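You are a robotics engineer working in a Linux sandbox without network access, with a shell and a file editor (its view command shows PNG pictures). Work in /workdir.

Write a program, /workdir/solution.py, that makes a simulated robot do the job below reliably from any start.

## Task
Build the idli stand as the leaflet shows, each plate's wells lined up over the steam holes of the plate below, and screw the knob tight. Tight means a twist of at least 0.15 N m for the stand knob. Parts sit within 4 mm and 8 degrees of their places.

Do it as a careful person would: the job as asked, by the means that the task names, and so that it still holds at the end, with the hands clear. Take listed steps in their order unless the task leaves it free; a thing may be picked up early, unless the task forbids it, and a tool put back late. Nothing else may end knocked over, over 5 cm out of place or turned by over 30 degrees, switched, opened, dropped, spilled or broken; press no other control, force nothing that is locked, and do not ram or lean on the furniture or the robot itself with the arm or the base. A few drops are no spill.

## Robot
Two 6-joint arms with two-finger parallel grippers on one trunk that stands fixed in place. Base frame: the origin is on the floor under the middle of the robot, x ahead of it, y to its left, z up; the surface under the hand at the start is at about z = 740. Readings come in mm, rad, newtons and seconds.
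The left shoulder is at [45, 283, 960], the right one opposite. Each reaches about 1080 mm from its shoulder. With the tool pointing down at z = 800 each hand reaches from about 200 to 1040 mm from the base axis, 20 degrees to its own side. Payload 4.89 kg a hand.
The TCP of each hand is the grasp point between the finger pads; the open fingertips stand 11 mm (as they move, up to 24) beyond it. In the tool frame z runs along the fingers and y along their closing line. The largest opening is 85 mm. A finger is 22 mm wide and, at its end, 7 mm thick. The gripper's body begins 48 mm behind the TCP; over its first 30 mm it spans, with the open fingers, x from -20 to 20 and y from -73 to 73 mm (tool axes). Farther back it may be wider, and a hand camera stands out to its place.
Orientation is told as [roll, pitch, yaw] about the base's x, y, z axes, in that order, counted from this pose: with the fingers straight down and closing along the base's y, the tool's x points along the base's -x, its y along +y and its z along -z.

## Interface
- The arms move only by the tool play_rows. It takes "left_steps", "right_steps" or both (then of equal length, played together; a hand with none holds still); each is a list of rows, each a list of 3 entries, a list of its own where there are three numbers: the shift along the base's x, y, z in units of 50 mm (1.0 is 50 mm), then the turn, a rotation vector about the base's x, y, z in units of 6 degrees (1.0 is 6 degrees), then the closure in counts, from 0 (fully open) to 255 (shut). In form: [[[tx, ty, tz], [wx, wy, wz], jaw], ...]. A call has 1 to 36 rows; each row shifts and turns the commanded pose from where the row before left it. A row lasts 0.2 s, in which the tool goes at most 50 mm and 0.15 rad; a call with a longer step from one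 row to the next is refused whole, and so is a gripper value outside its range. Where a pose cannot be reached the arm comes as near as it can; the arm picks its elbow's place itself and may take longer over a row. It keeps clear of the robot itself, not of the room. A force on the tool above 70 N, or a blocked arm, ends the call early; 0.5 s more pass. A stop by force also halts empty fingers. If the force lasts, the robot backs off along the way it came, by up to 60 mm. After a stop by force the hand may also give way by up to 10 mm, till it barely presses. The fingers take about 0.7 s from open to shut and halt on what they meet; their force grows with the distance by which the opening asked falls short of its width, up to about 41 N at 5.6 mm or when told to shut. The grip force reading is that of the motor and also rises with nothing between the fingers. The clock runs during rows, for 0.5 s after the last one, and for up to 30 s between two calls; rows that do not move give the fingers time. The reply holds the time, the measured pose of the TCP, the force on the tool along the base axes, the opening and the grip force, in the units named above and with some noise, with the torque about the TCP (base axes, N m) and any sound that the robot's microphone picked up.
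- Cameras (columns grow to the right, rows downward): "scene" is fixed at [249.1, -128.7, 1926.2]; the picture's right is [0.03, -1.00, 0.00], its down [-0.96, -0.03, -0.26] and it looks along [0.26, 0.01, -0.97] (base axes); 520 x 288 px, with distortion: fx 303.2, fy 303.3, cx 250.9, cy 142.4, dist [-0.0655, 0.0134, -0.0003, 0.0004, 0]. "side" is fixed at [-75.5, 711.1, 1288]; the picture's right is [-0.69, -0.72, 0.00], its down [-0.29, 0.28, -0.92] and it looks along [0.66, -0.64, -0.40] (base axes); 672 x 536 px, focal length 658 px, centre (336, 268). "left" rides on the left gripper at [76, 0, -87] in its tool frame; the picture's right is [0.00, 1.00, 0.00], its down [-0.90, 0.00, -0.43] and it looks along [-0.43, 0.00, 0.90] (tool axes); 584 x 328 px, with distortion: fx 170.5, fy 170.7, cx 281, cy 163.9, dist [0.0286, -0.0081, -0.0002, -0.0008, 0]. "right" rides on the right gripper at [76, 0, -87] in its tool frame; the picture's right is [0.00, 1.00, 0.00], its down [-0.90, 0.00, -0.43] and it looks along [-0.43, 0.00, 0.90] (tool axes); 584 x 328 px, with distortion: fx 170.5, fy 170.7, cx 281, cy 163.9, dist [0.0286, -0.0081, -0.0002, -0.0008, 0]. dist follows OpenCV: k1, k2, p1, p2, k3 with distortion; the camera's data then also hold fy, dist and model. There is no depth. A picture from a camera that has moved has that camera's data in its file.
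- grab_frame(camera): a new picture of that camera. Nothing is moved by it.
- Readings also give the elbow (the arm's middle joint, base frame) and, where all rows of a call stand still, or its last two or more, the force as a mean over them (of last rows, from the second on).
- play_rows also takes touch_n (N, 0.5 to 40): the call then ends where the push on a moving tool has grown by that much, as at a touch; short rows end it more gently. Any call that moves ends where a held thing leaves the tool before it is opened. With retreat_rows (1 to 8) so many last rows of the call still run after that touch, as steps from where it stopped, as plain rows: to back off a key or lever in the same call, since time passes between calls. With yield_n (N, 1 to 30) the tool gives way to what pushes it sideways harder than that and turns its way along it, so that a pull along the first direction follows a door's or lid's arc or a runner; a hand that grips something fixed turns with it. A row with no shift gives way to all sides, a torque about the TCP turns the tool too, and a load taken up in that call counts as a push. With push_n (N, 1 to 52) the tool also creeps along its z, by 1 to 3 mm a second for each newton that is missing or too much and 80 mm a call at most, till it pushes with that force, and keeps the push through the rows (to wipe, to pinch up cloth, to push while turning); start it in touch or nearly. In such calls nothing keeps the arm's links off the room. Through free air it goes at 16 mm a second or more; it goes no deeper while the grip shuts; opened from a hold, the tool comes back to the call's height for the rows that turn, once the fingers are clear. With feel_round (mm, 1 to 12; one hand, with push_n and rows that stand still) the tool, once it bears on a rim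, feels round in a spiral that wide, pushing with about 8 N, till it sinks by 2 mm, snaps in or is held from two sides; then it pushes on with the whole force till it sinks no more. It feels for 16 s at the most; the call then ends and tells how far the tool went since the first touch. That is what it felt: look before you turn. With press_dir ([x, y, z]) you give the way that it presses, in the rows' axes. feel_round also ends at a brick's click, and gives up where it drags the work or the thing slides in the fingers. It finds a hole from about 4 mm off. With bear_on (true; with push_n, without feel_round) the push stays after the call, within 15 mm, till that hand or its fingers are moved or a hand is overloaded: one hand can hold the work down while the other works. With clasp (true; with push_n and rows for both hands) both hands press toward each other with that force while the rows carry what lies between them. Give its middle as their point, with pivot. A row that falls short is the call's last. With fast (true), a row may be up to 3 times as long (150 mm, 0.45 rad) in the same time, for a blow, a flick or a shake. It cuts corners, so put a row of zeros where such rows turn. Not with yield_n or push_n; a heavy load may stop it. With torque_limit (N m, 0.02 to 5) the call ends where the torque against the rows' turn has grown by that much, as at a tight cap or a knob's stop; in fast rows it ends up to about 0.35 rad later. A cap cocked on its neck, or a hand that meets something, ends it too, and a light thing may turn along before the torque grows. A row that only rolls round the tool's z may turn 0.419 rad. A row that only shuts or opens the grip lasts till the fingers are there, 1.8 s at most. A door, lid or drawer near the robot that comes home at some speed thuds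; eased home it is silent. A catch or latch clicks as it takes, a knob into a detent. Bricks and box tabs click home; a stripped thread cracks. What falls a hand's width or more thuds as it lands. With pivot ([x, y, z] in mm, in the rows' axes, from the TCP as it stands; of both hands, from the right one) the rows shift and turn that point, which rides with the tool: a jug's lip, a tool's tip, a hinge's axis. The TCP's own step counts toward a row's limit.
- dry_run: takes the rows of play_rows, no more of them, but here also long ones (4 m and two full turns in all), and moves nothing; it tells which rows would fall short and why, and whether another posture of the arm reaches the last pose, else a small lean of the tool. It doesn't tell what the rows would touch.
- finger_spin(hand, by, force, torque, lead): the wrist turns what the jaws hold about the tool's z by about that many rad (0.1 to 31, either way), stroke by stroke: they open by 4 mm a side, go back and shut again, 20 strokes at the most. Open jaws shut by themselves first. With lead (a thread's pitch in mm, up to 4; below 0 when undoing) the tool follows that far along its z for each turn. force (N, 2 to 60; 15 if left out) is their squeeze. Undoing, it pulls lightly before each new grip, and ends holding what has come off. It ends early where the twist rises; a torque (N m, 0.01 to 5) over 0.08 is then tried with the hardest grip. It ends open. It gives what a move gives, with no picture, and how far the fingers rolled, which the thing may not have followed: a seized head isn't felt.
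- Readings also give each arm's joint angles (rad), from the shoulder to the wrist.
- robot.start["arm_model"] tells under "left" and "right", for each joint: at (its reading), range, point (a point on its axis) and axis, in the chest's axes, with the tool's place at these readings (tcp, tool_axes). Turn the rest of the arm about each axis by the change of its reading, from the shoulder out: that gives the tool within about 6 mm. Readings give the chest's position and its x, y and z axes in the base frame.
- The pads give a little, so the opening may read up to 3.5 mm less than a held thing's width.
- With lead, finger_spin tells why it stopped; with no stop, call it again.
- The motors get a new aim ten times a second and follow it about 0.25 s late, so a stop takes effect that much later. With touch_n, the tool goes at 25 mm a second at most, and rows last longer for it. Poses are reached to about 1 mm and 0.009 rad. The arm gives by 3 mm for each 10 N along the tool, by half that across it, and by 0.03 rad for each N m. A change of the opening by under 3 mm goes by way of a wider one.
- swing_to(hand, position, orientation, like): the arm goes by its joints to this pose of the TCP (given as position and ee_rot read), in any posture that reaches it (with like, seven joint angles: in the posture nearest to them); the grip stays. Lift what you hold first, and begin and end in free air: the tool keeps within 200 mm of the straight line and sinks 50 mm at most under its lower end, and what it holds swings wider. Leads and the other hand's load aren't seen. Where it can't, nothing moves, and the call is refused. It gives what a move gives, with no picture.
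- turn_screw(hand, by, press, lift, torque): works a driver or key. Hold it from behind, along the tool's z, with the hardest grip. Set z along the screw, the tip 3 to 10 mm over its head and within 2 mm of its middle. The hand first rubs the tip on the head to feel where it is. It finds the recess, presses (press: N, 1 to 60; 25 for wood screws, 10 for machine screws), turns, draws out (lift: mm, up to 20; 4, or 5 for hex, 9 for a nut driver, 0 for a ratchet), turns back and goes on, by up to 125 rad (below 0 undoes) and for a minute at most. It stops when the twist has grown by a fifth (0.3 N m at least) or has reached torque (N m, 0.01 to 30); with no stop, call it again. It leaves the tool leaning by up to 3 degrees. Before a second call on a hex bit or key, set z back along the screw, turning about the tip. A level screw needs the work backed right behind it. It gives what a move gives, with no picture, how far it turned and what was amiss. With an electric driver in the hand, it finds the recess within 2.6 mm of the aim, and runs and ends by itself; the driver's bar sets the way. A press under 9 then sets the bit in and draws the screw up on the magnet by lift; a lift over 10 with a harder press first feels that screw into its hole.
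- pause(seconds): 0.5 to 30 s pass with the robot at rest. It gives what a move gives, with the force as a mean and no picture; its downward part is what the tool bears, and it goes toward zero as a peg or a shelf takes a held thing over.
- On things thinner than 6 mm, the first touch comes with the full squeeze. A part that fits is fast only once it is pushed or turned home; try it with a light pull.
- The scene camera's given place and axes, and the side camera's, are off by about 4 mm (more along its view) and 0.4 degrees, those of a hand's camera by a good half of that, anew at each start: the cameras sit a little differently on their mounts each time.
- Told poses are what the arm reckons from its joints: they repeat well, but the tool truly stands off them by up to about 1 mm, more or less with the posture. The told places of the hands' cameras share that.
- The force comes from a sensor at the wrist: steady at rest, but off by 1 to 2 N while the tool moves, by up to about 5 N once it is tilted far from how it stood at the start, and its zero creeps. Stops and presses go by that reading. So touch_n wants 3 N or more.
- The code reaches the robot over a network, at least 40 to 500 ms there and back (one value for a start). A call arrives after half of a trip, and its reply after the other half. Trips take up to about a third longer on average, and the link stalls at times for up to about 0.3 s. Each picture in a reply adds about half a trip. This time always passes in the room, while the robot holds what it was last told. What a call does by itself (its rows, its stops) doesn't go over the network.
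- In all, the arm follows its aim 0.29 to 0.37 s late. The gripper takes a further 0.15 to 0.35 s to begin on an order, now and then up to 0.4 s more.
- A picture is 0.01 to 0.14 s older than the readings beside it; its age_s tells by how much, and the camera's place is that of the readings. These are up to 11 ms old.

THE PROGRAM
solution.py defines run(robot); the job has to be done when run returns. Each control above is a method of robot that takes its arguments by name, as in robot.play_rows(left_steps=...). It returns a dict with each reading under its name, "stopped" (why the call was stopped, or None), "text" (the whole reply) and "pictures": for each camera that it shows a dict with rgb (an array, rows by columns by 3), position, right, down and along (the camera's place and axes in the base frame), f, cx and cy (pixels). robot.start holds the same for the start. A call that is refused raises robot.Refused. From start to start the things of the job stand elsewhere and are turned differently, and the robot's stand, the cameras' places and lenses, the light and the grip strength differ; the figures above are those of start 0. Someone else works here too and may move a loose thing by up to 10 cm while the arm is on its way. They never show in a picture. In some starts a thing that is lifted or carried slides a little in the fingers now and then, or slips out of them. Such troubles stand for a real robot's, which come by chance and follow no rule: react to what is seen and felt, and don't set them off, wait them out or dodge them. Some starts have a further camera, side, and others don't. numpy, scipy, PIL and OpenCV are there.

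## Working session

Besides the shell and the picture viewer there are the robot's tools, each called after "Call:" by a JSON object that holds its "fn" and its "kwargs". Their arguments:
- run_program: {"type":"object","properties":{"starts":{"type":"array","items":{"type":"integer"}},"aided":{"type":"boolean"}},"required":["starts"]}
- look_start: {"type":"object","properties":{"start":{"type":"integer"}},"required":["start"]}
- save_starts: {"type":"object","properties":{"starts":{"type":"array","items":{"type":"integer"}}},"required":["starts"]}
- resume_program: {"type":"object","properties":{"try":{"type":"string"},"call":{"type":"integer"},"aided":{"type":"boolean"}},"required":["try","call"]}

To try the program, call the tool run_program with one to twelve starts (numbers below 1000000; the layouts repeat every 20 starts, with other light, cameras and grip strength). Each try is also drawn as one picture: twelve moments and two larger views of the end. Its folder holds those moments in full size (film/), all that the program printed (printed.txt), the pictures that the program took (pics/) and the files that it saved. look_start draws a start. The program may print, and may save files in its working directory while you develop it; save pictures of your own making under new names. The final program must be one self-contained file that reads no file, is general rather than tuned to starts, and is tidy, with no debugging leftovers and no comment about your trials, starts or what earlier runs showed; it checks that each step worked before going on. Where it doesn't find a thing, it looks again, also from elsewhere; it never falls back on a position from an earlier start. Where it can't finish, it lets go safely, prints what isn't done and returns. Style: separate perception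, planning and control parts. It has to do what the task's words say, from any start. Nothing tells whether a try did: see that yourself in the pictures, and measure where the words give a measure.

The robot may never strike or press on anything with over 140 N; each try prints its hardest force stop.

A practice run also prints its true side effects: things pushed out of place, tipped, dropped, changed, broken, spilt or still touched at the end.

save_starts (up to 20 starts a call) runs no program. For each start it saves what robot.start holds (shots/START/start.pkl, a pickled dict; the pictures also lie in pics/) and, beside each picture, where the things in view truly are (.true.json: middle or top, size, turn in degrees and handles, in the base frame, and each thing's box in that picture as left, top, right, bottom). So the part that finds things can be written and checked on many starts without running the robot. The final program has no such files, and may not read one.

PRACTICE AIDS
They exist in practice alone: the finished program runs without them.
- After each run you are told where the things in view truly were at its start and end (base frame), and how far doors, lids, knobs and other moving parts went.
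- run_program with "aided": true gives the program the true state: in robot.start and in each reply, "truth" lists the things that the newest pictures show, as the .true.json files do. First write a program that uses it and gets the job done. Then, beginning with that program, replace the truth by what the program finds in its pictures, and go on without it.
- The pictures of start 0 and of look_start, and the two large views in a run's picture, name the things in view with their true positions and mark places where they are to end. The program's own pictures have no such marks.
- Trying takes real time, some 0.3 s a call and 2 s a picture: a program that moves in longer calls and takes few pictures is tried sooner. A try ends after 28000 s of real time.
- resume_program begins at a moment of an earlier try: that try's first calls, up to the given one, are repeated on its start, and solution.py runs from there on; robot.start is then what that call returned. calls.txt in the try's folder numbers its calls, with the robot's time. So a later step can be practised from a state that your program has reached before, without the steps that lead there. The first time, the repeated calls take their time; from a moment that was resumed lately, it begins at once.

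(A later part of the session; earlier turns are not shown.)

```bash
cd /workdir && cat src/2_planning.py
```

```text
# ======================================================================================================
# Planning
# ======================================================================================================

SIDES = ('right', 'left')
MIRROR = {'right': np.array([1.0, 1.0, 1.0]), 'left': np.array([1.0, -1.0, 1.0])}
ARM_BASE = np.array([60.0, -420.0, 960.0])     # of the right arm; the left one is its mirror image
UPPER_ARM, FOREARM, WRIST_OFFSET, WRIST_LINK, TOOL_LENGTH = 425.0, 392.0, 134.0, 100.0, 242.0
HOUSING_RADIUS, NEAREST_WRIST = 52.0, 200.0
JOINT_RANGES = np.array([(-2.8, 2.8), (-1.5, 1.8), (0.3, 2.6), (-1.0, 4.6), (0.3, 2.8), (-2.9, 2.9)])
FINGERS_DOWN = np.diag([-1.0, 1.0, -1.0])
FINGERTIP, FINGER_HALF_WIDTH = 24.0, 11.0
CAMERA = np.array([76.0, 0.0, -87.0])

# A leaning hand keeps its body beside the rod, so it can take a part all the way down to its seat.
LEAN = np.radians(30)
TRAVEL_HEIGHT = 200.0      # of the TCP over the table: every load then clears the rod
KNOB_GRIP_HEIGHT = 162.0   # of the upright hand that turns the knob
MOST_CROSSING = 330.0      # over the middle line, to keep clear of the resting arm
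STROKE = 2.75              # the wrist rolls this far to either side
HEADINGS = np.radians(np.arange(-135, 136, 15))

# The middle plate's wells go over the holes of the one below. The top plate gets a lead, as the knob drags it.
PLATE_TURNS = {3: QUARTER / 2, 5: np.radians(1.5)}

# The hand with half open fingers as balls in the tool frame: x, y, z, radius.
HAND = np.array([(x, side * y, z, radius) for side in (-1, 1) for x, y, z, radius in (
    (6, 25, 19, 7), (-6, 25, 19, 7), (0, 27, 2, 13), (0, 30, -18, 16), (0, 48, -35, 20), (0, 52, -62, 24))]
    + [(0, 0, -75, 36), (0, 0, -110, 46), (0, 0, -150, 48), (0, 0, -195, 50), (0, 0, -242, 62),
       (45, 0, -105, 24), (80, 0, -93, 28)], float)
CARRIED_PLATE = np.array([(*(80 * unit(angle) + 14 * UP), 13) for angle in np.radians(np.arange(0, 360, 15))])


def tool_pose(position, heading, lean):
    """The hand pointing down and leaning so that its fingers reach out along the heading."""
    return Pose(np.array(position, float), turn(heading * UP) @ turn([0, -lean, 0]) @ FINGERS_DOWN)


def grip_pose(kind, position, heading):
    return tool_pose(position - kind.grip_back * unit(heading) + kind.grip_height * UP, heading, LEAN)


def attitude(tool):
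    """Roll, pitch and heading of a tool pose."""
    return Rotation.from_matrix(tool.axes @ FINGERS_DOWN).as_euler('xyz')


def easy_heading(side, position):
    """The heading at which the arm's last joint is in the middle of its range."""
    x, y, _ = position * MIRROR[side] - ARM_BASE
    return MIRROR[side][1] * (np.arctan2(y, x) - np.arcsin(min(1.0, WRIST_OFFSET / np.hypot(x, y))))


def solve_arm(side, tool):
    """With the elbow up: how far the joints stay from their limits, and the middles of the wrist's housings."""
    across, _, along = (tool.axes * MIRROR[side][:, None]).T
    wrist = tool.position * MIRROR[side] - TOOL_LENGTH * along - ARM_BASE
    radius = np.hypot(wrist[0], wrist[1])
    pan = np.arctan2(wrist[1], wrist[0]) - np.arcsin(min(1.0, WRIST_OFFSET / radius))
    out, sideways = unit(pan), unit(pan + QUARTER)
    link = np.cross(along, sideways)
    link /= np.linalg.norm(link)
    joint = wrist - WRIST_LINK * link
    ahead, high = joint @ out, joint[2]
    cosine = (ahead ** 2 + high ** 2 - UPPER_ARM ** 2 - FOREARM ** 2) / (2 * UPPER_ARM * FOREARM)
    elbow = np.arccos(np.clip(cosine, -1, 1))
    shoulder = np.arctan2(ahead, high) - np.arctan2(FOREARM * np.sin(elbow), UPPER_ARM + FOREARM * cosine)
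    angles = np.array([pan, shoulder, elbow - max(0.0, cosine - 1),
                       shoulder + elbow + QUARTER - np.arctan2(link @ out, link[2]), np.arccos(along @ sideways),
                       np.arctan2(across @ np.cross(link, along), -across @ link)])
    margin = min(*(angles - JOINT_RANGES[:, 0]), *(JOINT_RANGES[:, 1] - angles), (radius - NEAREST_WRIST) / 50)
    return margin, (ARM_BASE + joint - np.outer((0, 0.5, 1), WRIST_OFFSET * sideways)) * MIRROR[side]


def joint_margin(side, tool):
    """Below zero where the arm can't have this tool pose."""
    return solve_arm(side, tool)[0]


def backed_off(tool):
    return tool.nudged([0, 0, -20, 0, 0, 0])


@dataclass
class World:
    """What is known of the table and the things on it."""
    table_z: float = TABLE_GUESS
    bounds: tuple = (np.array([200.0, -800.0]), np.array([1200.0, 700.0]))
    leaflet: Pose = None
    stand: Part = None                            # its yaw is that of the first plate's wells
    stack: list = field(default_factory=list)     # the kinds that are on the rod, from below
    loose: list = field(default_factory=list)

    def seat(self, level):
        """Where the part of this level rests on the rod."""
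        kind = BUILD_ORDER[level]
        height = ROD_TOP - KNOB_FREE_FALL if kind is KNOB else FOOT.height + SPACER.height * level - kind.mouth
        return Pose.level([*self.stand.position[:2], self.table_z + height],
                          self.stand.pose.yaw + PLATE_TURNS.get(level, 0.0))

    def top_plate_level(self):
        return max((level for level, kind in enumerate(self.stack) if kind is PLATE), default=None)

    def missing(self, kind):
        """How many parts of this kind are not accounted for."""
        return BUILD_ORDER.count(kind) - self.stack.count(kind) - sum(part.kind is kind for part in self.loose)

    def columns(self, without):
        """The things on the table as upright cylinders: x, y, radius, height."""
        found = [(*part.middle[:2], part.kind.radius + 4 * (not part.upright), 2 * (part.middle[2] - self.table_z))
                 for part in self.loose if part not in without]
        if self.stand is not None and self.stand not in without:
            axis, top = self.stand.position[:2], self.top_plate_level()
            found.append((*axis, FOOT.radius, FOOT.height) if top is None else
                         (*axis, PLATE.radius, self.seat(top).position[2] - self.table_z + PLATE.height))
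            found.append((*axis, KNOB.radius, ROD_TOP + 19) if KNOB in self.stack else (*axis, 3, ROD_TOP))
        return np.reshape(found, (-1, 4))

    def clearance(self, centres, radii, without=()):
        """The least distance between some balls and the things, the walls and the robot's chest."""
        columns = self.columns(without)
        outside = gap(centres[:, None], columns[None]) - columns[:, 2]
        above = centres[:, 2:] - self.table_z - columns[:, 3]
        distances = [*np.where((outside > 0) & (above > 0), np.hypot(outside, above), np.maximum(outside, above)).T,
                     self.bounds[1][0] - centres[:, 0], centres[:, 1] - self.bounds[0][1] + 150, centres[:, 0] - 130]
        if self.leaflet is not None:
            depth, along, height = self.leaflet.inverse().place(centres).T
            distances.append(np.max([np.abs(along) - LEAFLET_WIDTH / 2 - 15, height - LEAFLET_HEIGHT,
                                     height * np.sin(LEAFLET_LEAN) - (depth + 5) * np.cos(LEAFLET_LEAN)], axis=0))
        return np.min(np.array(distances) - radii)

    def room(self, side, tool, plate=None, without=()):
        """The clearance of an arm's wrist and hand, and of a plate that it holds in this pose in its tool frame."""
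        housings = solve_arm(side, tool)[1]
        centres = np.vstack([tool.place(HAND[:, :3]), housings])
        radii = np.append(HAND[:, 3], [HOUSING_RADIUS] * len(housings))
        if plate is not None:
            centres = np.vstack([centres, (tool @ plate).place(CARRIED_PLATE[:, :3])])
            radii = np.append(radii, CARRIED_PLATE[:, 3])
        return self.clearance(centres, radii, without)

    def large_bodies(self):
        """The corners of the plates, the stand and the leaflet, each as a convex body."""
        small = [part for part in self.loose if part.kind is not PLATE]
        bodies = [np.vstack([ring(radius * (0.85 if radius == PLATE.radius else 1), 0),
                             ring(radius + 1.5, height - 6 * (radius == PLATE.radius))]) + (x, y, self.table_z)
                  for x, y, radius, height in self.columns(small)]
        if self.leaflet is not None:
            bodies.append(self.leaflet.place([(4 + height * np.tan(LEAFLET_LEAN), side * LEAFLET_WIDTH / 2, height)
                                              for side in (-1, 1) for height in (0, LEAFLET_HEIGHT)]))
        return bodies

    def on_table(self, point):
        return np.array([point[0], point[1], self.table_z])

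    def has_on_table(self, position, radius=0.0):
        return np.all(self.bounds[0] + radius < position[:2]) and np.all(position[:2] < self.bounds[1] - radius)

    def is_free(self, position, radius, without=()):
        """Whether a disc at this position lies on the table and meets nothing."""
        columns = self.columns(without)
        if not self.has_on_table(position, radius) or np.any(gap(columns, position) < columns[:, 2] + radius):
            return False
        if self.leaflet is None:
            return True
        depth, along, _ = self.leaflet.inverse().place(position)
        return depth < -radius or abs(along) > LEAFLET_WIDTH / 2 + 15 + radius

    def free_spots(self, near, radius, without=(), step=25):
        """Places on the table with this much room round them, the nearest first."""
        spots = grid(600, step).reshape(-1, 3) + self.on_table(near)
        return (spot for spot in spots[np.argsort(gap(spots, near))] if self.is_free(spot, radius, without))

    def supposing(self, **changes):
        return World(**{**vars(self), **changes})


def descent_cost(world, side, tool, without, plate=None):
    """How awkward it is to go straight down to a tool pose from the travel height; infinite if it can't be."""
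    poses = [tool.at_height(z) for z in np.linspace(tool.position[2], world.table_z + TRAVEL_HEIGHT, 5)]
    margin = min(joint_margin(side, pose) for pose in (poses[0], poses[-1], backed_off(poses[-1])))
    crossing = max(0.0, MIRROR[side][1] * tool.position[1])
    if margin < 0 or crossing > MOST_CROSSING:
        return np.inf
    room = min(world.room(side, pose, plate, without) for pose in poses)
    if room < 4:
        return np.inf
    twist = wrap(attitude(tool)[2] - easy_heading(side, tool.position))
    return 0.4 * twist ** 2 + 0.15 / (margin + 0.1) + 15 / min(room, 40) + crossing / 500


def grip_cost(world, side, kind, position, heading, without):
    tool = grip_pose(kind, position, heading)
    return descent_cost(world, side, tool, without, tool.inverse() @ Pose.level(position) if kind is PLATE else None)


def grip_options(world, side, kind, position, without):
    """(cost, heading) for each way in which this arm can hold a part at this position."""
    options = [(grip_cost(world, side, kind, position, heading, without), heading)
               for heading in HEADINGS + easy_heading(side, position)]
    return sorted(option for option in options if np.isfinite(option[0]))


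@dataclass(order=True)
class Transfer:
    """A way to take a part elsewhere: the arm, and its tool's poses at the two ends."""
    cost: float
    side: str
    pick: Pose = field(compare=False)
    put: Pose = field(compare=False)

    def resembles(self, other):
        return (self.side == other.side and gap(self.pick.position, other.pick.position) < 10
                and np.abs(self.pick.axes - other.pick.axes).max() < 0.15)


def plan_fitting(world, part, seat, without):
    """The ways to take an upright part to its seat on the stand, best first. A plate gets the seat's yaw."""
    kind, plans = part.kind, []
    for side in SIDES:
        picks = grip_options(world, side, kind, part.position, without)
        if kind is PLATE:
            pairs = [(cost + grip_cost(world, side, kind, seat.position, put, (part, world.stand)), pick, put)
                     for cost, pick in picks for put in pick + seat.yaw - part.pose.yaw + QUARTER * np.arange(4)]
        else:
            puts = grip_options(world, side, kind, seat.position, (part, world.stand)) if picks else []
            pairs = [(cost + put_cost, pick, put) for cost, pick in picks[:3] for put_cost, put in puts[:3]]
        plans += [Transfer(cost, side, grip_pose(kind, part.position, pick), grip_pose(kind, seat.position, put))
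                  for cost, pick, put in pairs if np.isfinite(cost)]
    return sorted(plans)


def can_be_fitted(world, part):
    """Whether one arm can bring this part onto the stand at whichever level takes its kind."""
    levels = [level for level, kind in enumerate(BUILD_ORDER) if kind is part.kind and level >= len(world.stack)]
    return part.upright and all(
        plan_fitting(world.supposing(stack=list(BUILD_ORDER[:level])), part, world.seat(level), (part,))
        for level in levels)


def screwing_side(world):
    """The arm that can best roll its upright hand all round the knob, or None."""
    position = np.array([*world.stand.position[:2], world.table_z + KNOB_GRIP_HEIGHT])
    costs = {side: max(descent_cost(world, side, tool_pose(position, easy_heading(side, position) + roll, 0),
                                    (world.stand,)) for roll in np.linspace(-STROKE, STROKE, 9))
             for side in SIDES}
    best = min(costs, key=costs.get)
    return best if np.isfinite(costs[best]) else None


def stand_is_workable(world):
    """Whether there is room for the plates where the stand is, and both arms can do their share there."""
    if not world.is_free(world.stand.position, PLATE.radius + 6, (world.stand,)) or screwing_side(world) is None:
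        return False
    for part in world.loose:
        sides = [side for side in SIDES if grip_options(world, side, part.kind, part.position, (part, world.stand))]
        ends = [world.seat(level).position for level in (0, 6)]
        if sides and not any(all(len(grip_options(world, side, SPACER, end, (part, world.stand))) >= 3
                                 for end in ends) for side in sides):
            return False
    return True


def plan_stand_move(world):
    """The ways to take the foot to the nearest place where it is workable."""
    start = world.stand.position
    grips = [(cost, side, heading) for side in SIDES
             for cost, heading in grip_options(world, side, FOOT, start, (world.stand,))]
    for spot in world.free_spots(start, PLATE.radius + 15, (world.stand,), step=15):
        if gap(spot, start) > 300:
            break
        if stand_is_workable(world.supposing(stand=Part(FOOT, Pose.level(spot, world.stand.pose.yaw)))):
            plans = [Transfer(cost + grip_cost(world, side, FOOT, spot, heading, (world.stand,)), side,
                              grip_pose(FOOT, start, heading), grip_pose(FOOT, spot, heading))
                     for cost, side, heading in grips]
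            if any(np.isfinite(plan.cost) for plan in plans):
                return sorted(plan for plan in plans if np.isfinite(plan.cost))
    return []


def low_grip(part, heading, lean, shift=0.0):
    """The hand at a small part, with the fingers as far down as the table lets them go."""
    depth = rest_height(part.kind, part.pose.axes) - 2.5 - FINGER_HALF_WIDTH * abs(np.sin(lean))
    tips = part.middle + shift * unit(heading) - depth * UP
    return tool_pose(tips, heading, lean).nudged([0, 0, 0.5 - FINGERTIP, 0, 0, 0])


def axis_heading(part):
    """The direction in which the top of a lying part points; None if the part stands on an end."""
    axis = part.pose.axes[:, 2]
    return np.arctan2(axis[1], axis[0]) if abs(axis[2]) < 0.5 else None


def righting_grips(part):
    """Grips from which the hand can tip a fallen small part a quarter turn toward upright; with its axes then."""
    top = axis_heading(part)
    if top is None:
        downs = np.radians(np.arange(0, 360, 30))
    else:
        downs = [top + np.pi, top] if part.kind is SPACER else [top + np.pi]
    for down in downs:
        axes = turn(QUARTER * unit(down + QUARTER)) @ part.pose.axes
        for lean in np.radians((30, 38, 52, 60)):
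            shift = rest_height(part.kind, axes) - 2.5 - FINGER_HALF_WIDTH * np.cos(lean)
            flip = lean > QUARTER / 2     # at the steeper of its two leans the hand has its camera on top
            sign = -1 if flip else 1
            yield low_grip(part, down + flip * np.pi, sign * lean, sign * shift), axes


def plain_grips(part):
    """Grips for moving a part without tipping it, though a plate is levelled; with its axes then."""
    headings = np.radians(np.arange(0, 360, 15))
    if part.kind is PLATE:
        for heading in headings:
            yield part.pose @ grip_pose(PLATE, np.zeros(3), heading), np.eye(3)
        return
    top = axis_heading(part)
    for heading in headings if top is None else top + QUARTER * np.arange(4):
        for lean in (LEAN, 0, -LEAN):
            yield low_grip(part, heading, lean), part.pose.axes


def can_be_righted(world, part):
    return any(descent_cost(world, side, tool, (part,)) < 2.5 for tool, _ in righting_grips(part) for side in SIDES)


def plan_put(world, part, side, pick, axes):
    """The cost and the tool pose for setting a gripped part down, with these axes, at a better place nearby."""
    kind, hold = part.kind, pick.inverse() @ part.pose
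    others = [other for other in world.loose if other is not part]
    spots = (spot for spot in world.free_spots(part.middle, max(75, kind.radius + 30), (part,), step=50)
             if gap(spot, world.stand.position) > PLATE.radius + kind.radius + 70)
    for spot in islice(spots, 120):
        options = []
        for spin in np.radians(np.arange(0, 360, 30)):
            moved = Part.resting(kind, spot, turn(spin * UP) @ axes)
            put = moved.pose @ hold.inverse()
            if kind is SPACER and moved.pose.tilt > 3:
                moved = Part(kind, Pose.level(spot))
            options.append((descent_cost(world, side, put, (part,), hold if kind is PLATE else None), put, moved))
        for cost, put, moved in sorted(options, key=lambda option: option[0])[:1 if moved.upright else 6]:
            then = world.supposing(loose=others + [moved])
            if cost < 2.5 and (can_be_fitted(then, moved) if moved.upright else can_be_righted(then, moved)):
                return cost, put
    return np.inf, None


def plan_rearranging(world, part):
    """The ways to stand a part up, or else to move it to where it can be stood up or fetched; best first."""
    fallen = part.kind is not PLATE and not part.upright
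    plans = []
    for penalty, grips in ((0, list(righting_grips(part)) if fallen else []), (10, list(plain_grips(part)))):
        for side in SIDES:
            plate = part.kind is PLATE
            picks = [(descent_cost(world, side, tool, (part,), tool.inverse() @ part.pose if plate else None),
                      tool, axes) for tool, axes in grips]
            for cost, tool, axes in sorted(picks, key=lambda pick: pick[0])[:2]:
                put_cost, put = plan_put(world, part, side, tool, axes) if np.isfinite(cost) else (np.inf, None)
                if put is not None:
                    plans.append(Transfer(penalty + cost + put_cost, side, tool, put))
    return sorted(plans)


def blend(side, start, goal, pace):
    """Evenly spaced poses from start (left out) to goal; the hand turns the way that its wrist allows."""
    ends = []
    for pose in (start, goal):
        angles, easy = attitude(pose), easy_heading(side, pose.position)
        ends.append([*pose.position, *angles[:2], easy + wrap(angles[2] - easy)])
    change = np.subtract(ends[1], ends[0])
    count = int(np.ceil(max(np.linalg.norm(change[:3]) / pace, np.abs(change[3:]).sum() / 0.14, 1e-6)))
    return [Pose(row[:3], Rotation.from_euler('xyz', row[3:]).as_matrix() @ FINGERS_DOWN)
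            for row in np.linspace(ends[0], ends[1], count + 1)[1:]]


def plan_routes(world, side, start, goal, plate=None):
    """Lists of poses that lead through free air from one raised tool pose to another, the simplest first."""
    middle = (start.position + goal.position) / 2
    home = np.array([520.0, -300.0, world.table_z + TRAVEL_HEIGHT + 60]) * MIRROR[side]
    detours = [[]] + [[tool_pose(via, easy_heading(side, via), np.clip(-attitude(start)[1], 0, LEAN))]
                      for via in (middle - (80, 0, 0), middle + (80, 0, 0), middle - (160, 0, -60), home)]
    first, last = ([tool_pose(pose.position, attitude(pose)[2], 0)] for pose in (start, goal))
    least_room = min(8, world.room(side, start, plate) - 1, world.room(side, goal, plate) - 1)
    least_margin = min(-0.1, joint_margin(side, start) - 0.05)
    for before, after in (([], []), (first, []), ([], last), (first, last)):
        for detour in detours:
            stops = [start, *before, *detour, *after, goal]
            route = [pose for a, b in zip(stops, stops[1:]) for pose in blend(side, a, b, 40)]
            if all(joint_margin(side, pose) > least_margin and world.room(side, pose, plate) > least_room
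                   for pose in route):
                yield route


def beside(world, side, tool, coming_from, plate):
    """A pose next to this one, from which the camera sees what is under it past a held plate."""
    across = 110 * unit(attitude(tool)[2] + QUARTER)
    options = [pose for pose in (tool.shifted(across), tool.shifted(-across))
               if joint_margin(side, pose) > 0.05 and world.room(side, pose, plate) > 10
               and MIRROR[side][1] * pose.position[1] < MOST_CROSSING]
    return min(options, key=lambda pose: gap(pose.position, coming_from.position), default=tool)


def viewing_poses(world, side, spot, count):
    """Raised tool poses that show a spot on the table from sides as far apart as the arm allows."""
    options = [tool_pose([*(spot + ahead * unit(heading))[:2], world.table_z + TRAVEL_HEIGHT], heading, lean)
               for heading in HEADINGS[1:-1] + easy_heading(side, spot) for ahead, lean in ((-25, LEAN), (30, 0))]
    costs = [descent_cost(world, side, tool, ()) for tool in options]
    options = [options[i] for i in np.argsort(costs) if np.isfinite(costs[i])]
    chosen = options[:1]
    while len(chosen) < min(count, len(options)):
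        chosen.append(max(options, key=lambda tool: min(np.linalg.norm(tool.place(CAMERA) - other.place(CAMERA))
                                                        for other in chosen)))
    return chosen


def spread(views):
    """How far apart the camera's places are in some tool poses, in all."""
    eyes = [tool.place(CAMERA) for tool in views]
    return sum(np.linalg.norm(a - b) for a, b in combinations(eyes, 2)) if eyes else -np.inf


def survey_poses(side, table_z, again):
    """Tool poses from which a hand's camera sees its half of the table."""
    rows = (-90, -520) if again else (-300,)
    return [tool_pose(np.array([x, y, table_z + 330]) * MIRROR[side], 0, np.radians(lean))
            for y in rows for x, lean in ((450, -12), (580, 3), (660, 25))]


def resting_pose(side, table_z):
    return tool_pose(np.array([450, -560, table_z + 330]) * MIRROR[side], 0, 0)


def calibration_poses(world, side, plate):
    """Tool poses that show a plate from several sides and heights, as far as the arm can have them."""
    poses = []
    for roll, lean, ahead, rise in ((0, 0, 35, 60), (-1.5, 0, 45, 0), (-0.6, LEAN, -5, 0), (0.6, LEAN, -5, 0),
                                    (1.5, 0, 45, 0)):
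        heading = easy_heading(side, plate.position) + roll
        tool = tool_pose(plate.position + ahead * unit(heading) + (TRAVEL_HEIGHT + rise) * UP, heading, lean)
        if joint_margin(side, tool) > 0.05 and world.room(side, tool) > 15:
            poses.append(tool)
    return poses
```

```bash
cd /workdir && cat src/3_control.py && sed -n 1,330p src/4_job.py
```

```text
# ======================================================================================================
# Control
# ======================================================================================================

JAW_READY, JAW_WIDE, JAW_SHUT = 128, 110, 255


def ready_jaw(kind):
    return JAW_WIDE if kind is KNOB else JAW_READY


class Setback(Exception):
    """A step did not go as planned; it may be tried again after a new look."""


class Slip(Setback):
    """What the hand held has left it."""


class Arm:
    """One arm with its gripper and camera."""

    def __init__(self, robot, side):
        self.robot, self.side = robot, side
        self.mount = np.zeros(6)
        self.jaw = JAW_READY
        self.read(robot.start)
        self.aim = self.tool

    def read(self, reply):
        self.reply = reply
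        self.tool = Pose(np.array(reply[f'{self.side}_position'], float),
                         Rotation.from_euler('xyz', reply[f'{self.side}_ee_rot']).as_matrix() @ FINGERS_DOWN)
        self.opening = reply[f'{self.side}_opening']
        self.twist = reply[f'{self.side}_moment'][2]
        if self.jaw != JAW_SHUT:
            self.free_twist = self.twist

    @property
    def height(self):
        return self.tool.position[2]

    def look(self):
        data = self.robot.grab_frame(camera=self.side)['pictures'][self.side]
        return Picture(data, self.tool, self.opening, self.mount)

    def rows(self, poses):
        return [[((b.position - a.position) / 50).tolist(),
                 (Rotation.from_matrix(b.axes @ a.axes.T).as_rotvec(degrees=True) / 6).tolist(), self.jaw]
                for a, b in zip([self.aim, *poses], poses)]

    def would_reach(self, *paths):
        """Whether the robot itself finds these paths, one after the other, within reach."""
        stride = 2 + sum(map(len, paths)) // 30
        rows = self.rows([pose for path in paths for pose in path[::-stride][::-1]])
        try:
            reply = self.robot.dry_run(**{f'{self.side}_steps': rows})
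        except self.robot.Refused:
            return True
        return not any('fall short' in key for key in reply)

    def follow(self, poses, **options):
        """Plays a path; tells whether it was played to its end."""
        for first in range(0, len(poses), 36):
            chunk = poses[first:first + 36]
            self.read(self.robot.play_rows(**{f'{self.side}_steps': self.rows(chunk)}, **options))
            short = any('out of reach' in key for key in self.reply)
            self.aim = self.tool if short or self.reply['stopped'] or 'push_n' in options else chunk[-1]
            if short:
                raise Setback(f'the {self.side} arm fell short')
            if 'left the tool' in (self.reply['stopped'] or ''):
                raise Slip(f'a part slipped out of the {self.side} hand')
            if self.reply['stopped']:
                return False
        return True

    def run(self, poses):
        """Plays a path through free air and comes to rest at its end."""
        if not self.follow(poses + poses[-1:]):
            raise Setback(f"the {self.side} arm was stopped: {self.reply['stopped']}")

    def move(self, *goals, pace=40.0):
        """Goes straight from pose to pose through free air."""
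        self.run([pose for a, b in zip([self.aim, *goals], goals) for pose in blend(self.side, a, b, pace)])

    def trim(self):
        """Takes out what is left between the pose asked for and the pose reached."""
        goal = self.aim
        if gap(goal.position, self.tool.position) > 0.45 or np.abs(goal.axes - self.tool.axes).max() > 0.008:
            self.aim = self.tool
            self.move(goal)

    def lower(self, z, touch=3.5, pace=4.0):
        """Goes straight down to this height; tells whether it met something first, twice at the same height."""
        last = np.inf
        while not self.follow(blend(self.side, self.aim, self.aim.at_height(z), pace), touch_n=touch):
            if last - self.height < 0.8:
                return True
            last, touch = self.height, min(touch + 2, 8)
        return False

    def feel_for_hole(self):
        self.follow([self.aim] * 3, push_n=8, feel_round=4, press_dir=[0, 0, -1])

    def set_jaw(self, jaw):
        self.jaw = jaw
        self.follow([self.aim])

    def holds(self, kind, slack=0.0):
        return self.jaw == JAW_SHUT and kind.widths[0] - slack <= self.opening <= kind.widths[1] + slack

    def roll(self, angle, pace, **options):
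        """Turns the upright hand about its own axis; tells whether it got all the way."""
        steps = np.linspace(0, angle, int(np.ceil(abs(angle) / pace)) + 1)[1:]
        return self.follow([self.aim.nudged([0, 0, 0, 0, 0, -step]) for step in steps], **options)

    def press(self, push, roll=0.0):
        """Pushes along the fingers, turns by a small angle and tells the twist that is then felt at rest."""
        end = self.aim.nudged([0, 0, 0, 0, 0, -roll])
        self.follow([self.aim.nudged([0, 0, 0, 0, 0, -roll / 2]), end, end, end, end], push_n=push)
        return self.twist

    def roll_position(self):
        """How far the hand is turned anticlockwise from the middle of the wrist's range."""
        return wrap(attitude(self.tool)[2] - easy_heading(self.side, self.tool.position))


# ======================================================================================================
# The job
# ======================================================================================================

TIGHT_ENOUGH, TIGHT_AIM = 0.24, 0.32     # N m
MOST_ASKEW = np.radians(2.5)             # a plate that is further off is turned again
MOST_SETBACKS = 30


class Unfinished(Exception):
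    """The job can't be taken any further."""


@dataclass
class Load:
    """A part in a hand."""
    part: Part
    hold: Pose      # the part's pose in the tool frame
    grip: Pose      # where the tool was when it took the part


class Builder:
    def __init__(self, robot):
        self.arms = {side: Arm(robot, side) for side in SIDES}
        self.arm = self.arms['right']     # the arm at work; the other one rests
        self.world = World()
        self.load = None
        self.uncalibrated = list(SIDES)
        self.stand_seen_by = None         # the arm whose camera measured the stand last
        self.left_on_rod = None           # 'seated' or 'maybe' until the part that left the hand there is checked
        self.plan = None                  # the transfer under way
        self.failed_plans = []
        self.setbacks = 0
        self.tight = False

    # ---- Getting about -------------------------------------------------------------------------------

    def raised(self, tool):
        return tool.at_height(self.world.table_z + TRAVEL_HEIGHT)

    def rise(self):
        above = self.raised(self.arm.aim)
        if self.arm.aim.position[2] < above.position[2] - 1:
            self.arm.move(above, pace=30)

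    def travel(self, goal):
        self.rise()
        plate = self.load.hold if self.load and self.load.part.kind is PLATE else None
        route = next(filter(self.arm.would_reach, plan_routes(self.world, self.arm.side, self.arm.aim, goal, plate)), None)
        if route is None:
            raise Setback(f'no free way for the {self.arm.side} arm')
        self.arm.run(route)

    def rest(self):
        self.travel(resting_pose(self.arm.side, self.world.table_z))

    def use(self, side):
        if side != self.arm.side:
            self.rest()
            self.arm = self.arms[side]

    def look_from(self, tool):
        self.travel(tool)
        return self.arm.look()

    # ---- Looking -------------------------------------------------------------------------------------

    def survey(self):
        """Finds the table, the leaflet and all parts that are not on the stand."""
        world, pictures = self.world, []
        for again in (False, True):
            for side in sorted(SIDES, key=lambda side: side != self.arm.side):
                self.use(side)
                pictures += [self.look_from(tool) for tool in survey_poses(side, world.table_z, again)]
            if self.uncalibrated:
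                world.bounds, world.leaflet = map_room(pictures, world.table_z)
            if not world.stack:
                feet = self.sight(pictures, FOOT, 600)
                world.stand = Part(FOOT, Pose.level(feet[0])) if feet else None
            world.loose = []
            for kind in (PLATE, KNOB, SPACER):
                self.take_note(kind, self.sight(pictures, kind, 600))
            for kind in (KNOB, SPACER):
                if world.missing(kind) and world.stand:
                    self.take_note(kind, self.sight([self.masked(picture) for picture in pictures], kind, 600, True))
            if world.stand and not any(world.missing(kind) for kind in BUILD_ORDER):
                return
        lacking = [kind.name for kind in (PLATE, SPACER, KNOB) if world.missing(kind)] if world.stand else ['foot']
        raise Unfinished('not found: ' + ', '.join(lacking))

    def take_note(self, kind, spots):
        """Adds the parts at these spots to the loose ones, as far as they are new and missing."""
        for spot in spots:
            known = any(gap(spot, part.middle) < 20 for part in self.world.loose if part.kind is not PLATE)
            if self.world.missing(kind) and not known:
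                self.world.loose.append(Part(kind, Pose.level(spot)))

    def masked(self, picture):
        """A picture with the plates, the stand and the leaflet ruled out."""
        picture = copy(picture)
        picture.clear = picture.clear.copy()
        for body in self.world.large_bodies():
            picture.hide(body)
        return picture

    def sight(self, pictures, kind, reach, fallen=False, centre=None):
        """Where the pictures show parts of a kind, the stand's own parts aside."""
        world, sightings = self.world, []
        for picture in pictures:
            middle = picture.tool.position + (100, 0, 0) if centre is None else centre
            sightings += [sighting for sighting in sight_parts(picture, kind, world.on_table(middle), reach, fallen)
                          if world.has_on_table(sighting.position) and not self.is_stand(picture, sighting)]
        return merge_sightings(sightings)

    def is_stand(self, picture, sighting):
        stand = self.world.stand
        if stand is None or sighting.kind is FOOT:
            return False
        if sighting.kind is PLATE:
            return gap(sighting.position, stand.position) < 150
        return hidden_by_rod(picture, sighting, stand.position)

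    def refresh(self, picture, centre):
        """Takes note of loose parts near a point that are no longer where they were."""
        for kind in (PLATE, SPACER, KNOB):
            parts = [part for part in self.world.loose if part.kind is kind]
            seen = self.sight([picture], kind, 220, centre=centre)
            near = max(12, kind.radius / 3)
            astray = [part for part in parts if not any(gap(part.middle, spot) < near for spot in seen)]
            for spot in seen:
                if astray and not any(gap(part.middle, spot) < near for part in parts):
                    part = min(astray, key=lambda part: gap(part.middle, spot))
                    if gap(part.middle, spot) < 160:
                        part.pose = Pose.level(spot)
                        astray.remove(part)

    def locate(self, part, grip):
        """Looks at an upright part from above a grip and notes exactly where it is. Gives the grip for that place."""
        for _ in range(3):
            before = part.position
            picture = self.look_from(self.raised(grip))
            if part is self.world.stand:
                self.find_stand(picture)
            else:
                self.refresh(picture, before)
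                pose = measure(picture if part.kind is PLATE else self.masked(picture), part.kind, part.position)
                if not pose:
                    self.world.loose.remove(part)
                    raise Setback(f'a {part.kind.name} is not where it was')
                part.pose = pose
            grip = grip.shifted(part.position - before)
            if gap(part.position, before) < 25:
                return grip
            if not np.isfinite(descent_cost(self.world, self.arm.side, grip, (part,))):
                break
        raise Setback(f'a {part.kind.name} has been moved')

    def inspect(self, part):
        """Looks at a spacer or knob from several sides and notes how it lies."""
        world = self.world
        spot = world.on_table(part.middle)
        views = {side: viewing_poses(world, side, spot, 3) for side in SIDES}
        self.use(max(SIDES, key=lambda side: spread(views[side]) + 60 * (side == self.arm.side)))
        poses = sorted(views[self.arm.side], key=lambda tool: wrap(attitude(tool)[2] - easy_heading(self.arm.side, spot)))
        pictures = [self.masked(self.look_from(tool)) for tool in poses]
        seen = self.sight(pictures, part.kind, 30, True, spot)
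        fit, found = fit_small_part(pictures, part.kind, min(seen, key=lambda other: gap(other, spot), default=spot))[0]
        self.dbg = fit
        if fit < 0.65:
            world.loose.remove(part)
            raise Setback(f'a {part.kind.name} is not where it was')
        part.pose = found.pose

    def find_stand(self, picture):
        """Notes where the stand is, from its foot or from its top plate."""
        world = self.world
        level = world.top_plate_level()
        self.stand_seen_by = None
        if level is None:
            feet = sight_parts(picture, FOOT, world.stand.position, 150)
            pose = feet and measure(picture, FOOT, max(feet, key=lambda sighting: sighting.score).position)
            yaw = pose and pose.yaw
        else:
            seat = world.seat(level)
            pose = plate_on_seat(picture, seat)
            yaw = pose and world.stand.pose.yaw + wrap(pose.yaw - seat.yaw, QUARTER)
        if not pose:
            raise Setback('the stand is not where it was')
        shift = gap(pose.position, world.stand.position)
        world.stand.pose = Pose.level(world.on_table(pose.position), yaw)
        self.stand_seen_by = self.arm.side if shift < 25 else None

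    def look_at_stand(self, first=None):
        """Measures the stand with the working arm's camera, from this tool pose and if need be from others."""
        for attempt in range(4):
            views = viewing_poses(self.world, self.arm.side, self.world.stand.position, 4)
            if first is None and not views:
                break
            with suppress(Setback):
                self.find_stand(self.look_from(first or views[attempt % len(views)]))
                if self.stand_seen_by == self.arm.side:
                    return
            first = None
        raise Setback('the stand cannot be made out')

    def calibrate(self, side):
        """Feels the table's height and learns from a plate's holes how this arm's camera sits."""
        world = self.world
        plates = [part for part in world.loose if part.kind is PLATE]
        plate = max(plates, key=lambda part: (len(calibration_poses(world, side, part)),
                                              -gap(part.position, (ARM_BASE + (550, 100, 0)) * MIRROR[side])))
        if len(calibration_poses(world, side, plate)) < 3:
            return
        self.use(side)
        self.feel_table(plate.position)
        for _ in range(2):
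            views, poses = [], []
            for tool in calibration_poses(world, side, plate):
                picture = self.look_from(tool)
                if not views:
                    self.refresh(picture, plate.position)
                found = measure_plate(picture, poses[0] if poses else plate.pose)
                if found:
                    poses.append(Pose.level(world.on_table(found[0].position), found[0].yaw))
                    views.append((picture, *found[1:]))
            if len(views) >= 3:
                mount, pose, error = calibrate(views, poses[0])
                if error < 0.6:
                    self.arm.mount, plate.pose = mount, pose.at_height(world.table_z)
                    return

    def feel_table(self, near):
        """Touches the bare table with the fingertips and takes its height from that."""
        world, arm = self.world, self.arm
        tools = (tool_pose(spot + (FINGERTIP + 15) * UP, easy_heading(arm.side, spot), 0)
                 for spot in world.free_spots(near, 70))
        tool = next((tool for tool in tools if descent_cost(world, arm.side, tool, ()) < 1.2), None)
        if tool is None:
            return
        arm.jaw = JAW_SHUT
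        self.travel(self.raised(tool))
        arm.move(tool)
        if arm.lower(tool.position[2] - 35, pace=2.5):
            world.table_z = arm.height - FINGERTIP
            for part in [world.stand, *world.loose]:
                part.pose = part.pose.at_height(world.table_z)
        arm.move(tool)
        arm.jaw = JAW_READY

    # ---- Picking up and setting down -----------------------------------------------------------------

    def choose(self, plans, kind):
        """The best of some transfers that the robot's own check allows. Its arm is then the one at work."""
        refusals = dict.fromkeys(SIDES, 0)
        for plan in sorted(plans, key=lambda plan: plan.cost + 1.5 * sum(map(plan.resembles, self.failed_plans))):
            if refusals[plan.side] < 8:
                self.use(plan.side)
                start, end = self.raised(plan.pick), self.raised(plan.put)
                there, across = (next(plan_routes(self.world, plan.side, *ends), None)
                                 for ends in ((self.raised(self.arm.aim), start), (start, end)))
                if there and across and self.arm.would_reach(there, [plan.pick], [start], across, [plan.put]):
                    self.plan = plan
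                    return plan
                refusals[plan.side] += 1
        self.rest()
        raise Setback(f'no arm can carry the {kind.name}')

    def approach(self, kind, grip):
        """Brings the open fingers to just over a grip."""
        self.arm.jaw = ready_jaw(kind)
        self.travel(self.raised(grip))
        self.arm.move(grip.shifted(30 * UP), pace=35)

    def grasp(self, kind, grip, slack=0.0):
        """Feels its way down to a grip and shuts the fingers; tells whether they hold such a part."""
        arm = self.arm
        if arm.lower(grip.position[2], touch=4, pace=5):
            if arm.height > grip.position[2] + 3:
                raise Setback(f'the fingers met something over the {kind.name}')
            arm.move(arm.aim.shifted(0.8 * UP))
        arm.set_jaw(JAW_SHUT)
        return arm.holds(kind, slack)

    def pick(self, part, grip, check=True):
        """Takes hold of a part that has just been looked at."""
        arm, kind = self.arm, part.kind
        self.approach(kind, grip)
        if check and not stands_at(arm.look(), part):
            raise Setback(f'the {kind.name} is no longer under the hand')
        if not self.grasp(kind, grip, slack=0 if check else 4):
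            raise Setback(f'the fingers closed to {arm.opening} mm, which is no {kind.name}')
        hold = arm.tool.inverse() @ part.pose
        self.load = Load(part, hold.shifted([0, -arm.tool.inverse().place(part.middle)[1], 0]), arm.tool)
        if part in self.world.loose:
            self.world.loose.remove(part)
        if kind is PLATE:
            self.load.hold = self.held_plate(arm.look()) or self.load.hold

    def held_plate(self, picture):
        found = measure_plate(picture, picture.tool @ self.load.hold, reach=8, firmness=IN_THE_HAND)
        return found and picture.tool.inverse() @ found[0]

    def let_go(self):
        """Opens the fingers and takes the hand away, back and up."""
        arm = self.arm
        arm.set_jaw(min(arm.jaw, ready_jaw(KNOB if arm.opening > 24 else SPACER)))
        self.load = None
        if arm.height < self.world.table_z + TRAVEL_HEIGHT - 10:
            arm.move(backed_off(arm.aim), pace=20)
        self.rise()

    def set_down(self, tool):
        """Takes the load to where the tool has this pose, feels for the table and lets go."""
        arm, load = self.arm, self.load
        kind = load.part.kind
        if kind is FOOT:
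            arm.move(arm.aim.shifted(10 * UP), tool.shifted(10 * UP), pace=10)
        else:
            self.travel(self.raised(tool))
            arm.move(tool.shifted(30 * UP), pace=30)
        arm.lower(tool.position[2] - 6, pace=4)
        part = load.part
        part.pose = tool @ load.hold
        if part.pose.tilt < 0.3 or kind is SPACER and part.pose.tilt > 2.8:
            part.pose = Pose.level(self.world.on_table(part.middle), part.pose.yaw)
        if kind is not FOOT:
            self.world.loose.append(part)
        self.let_go()
```

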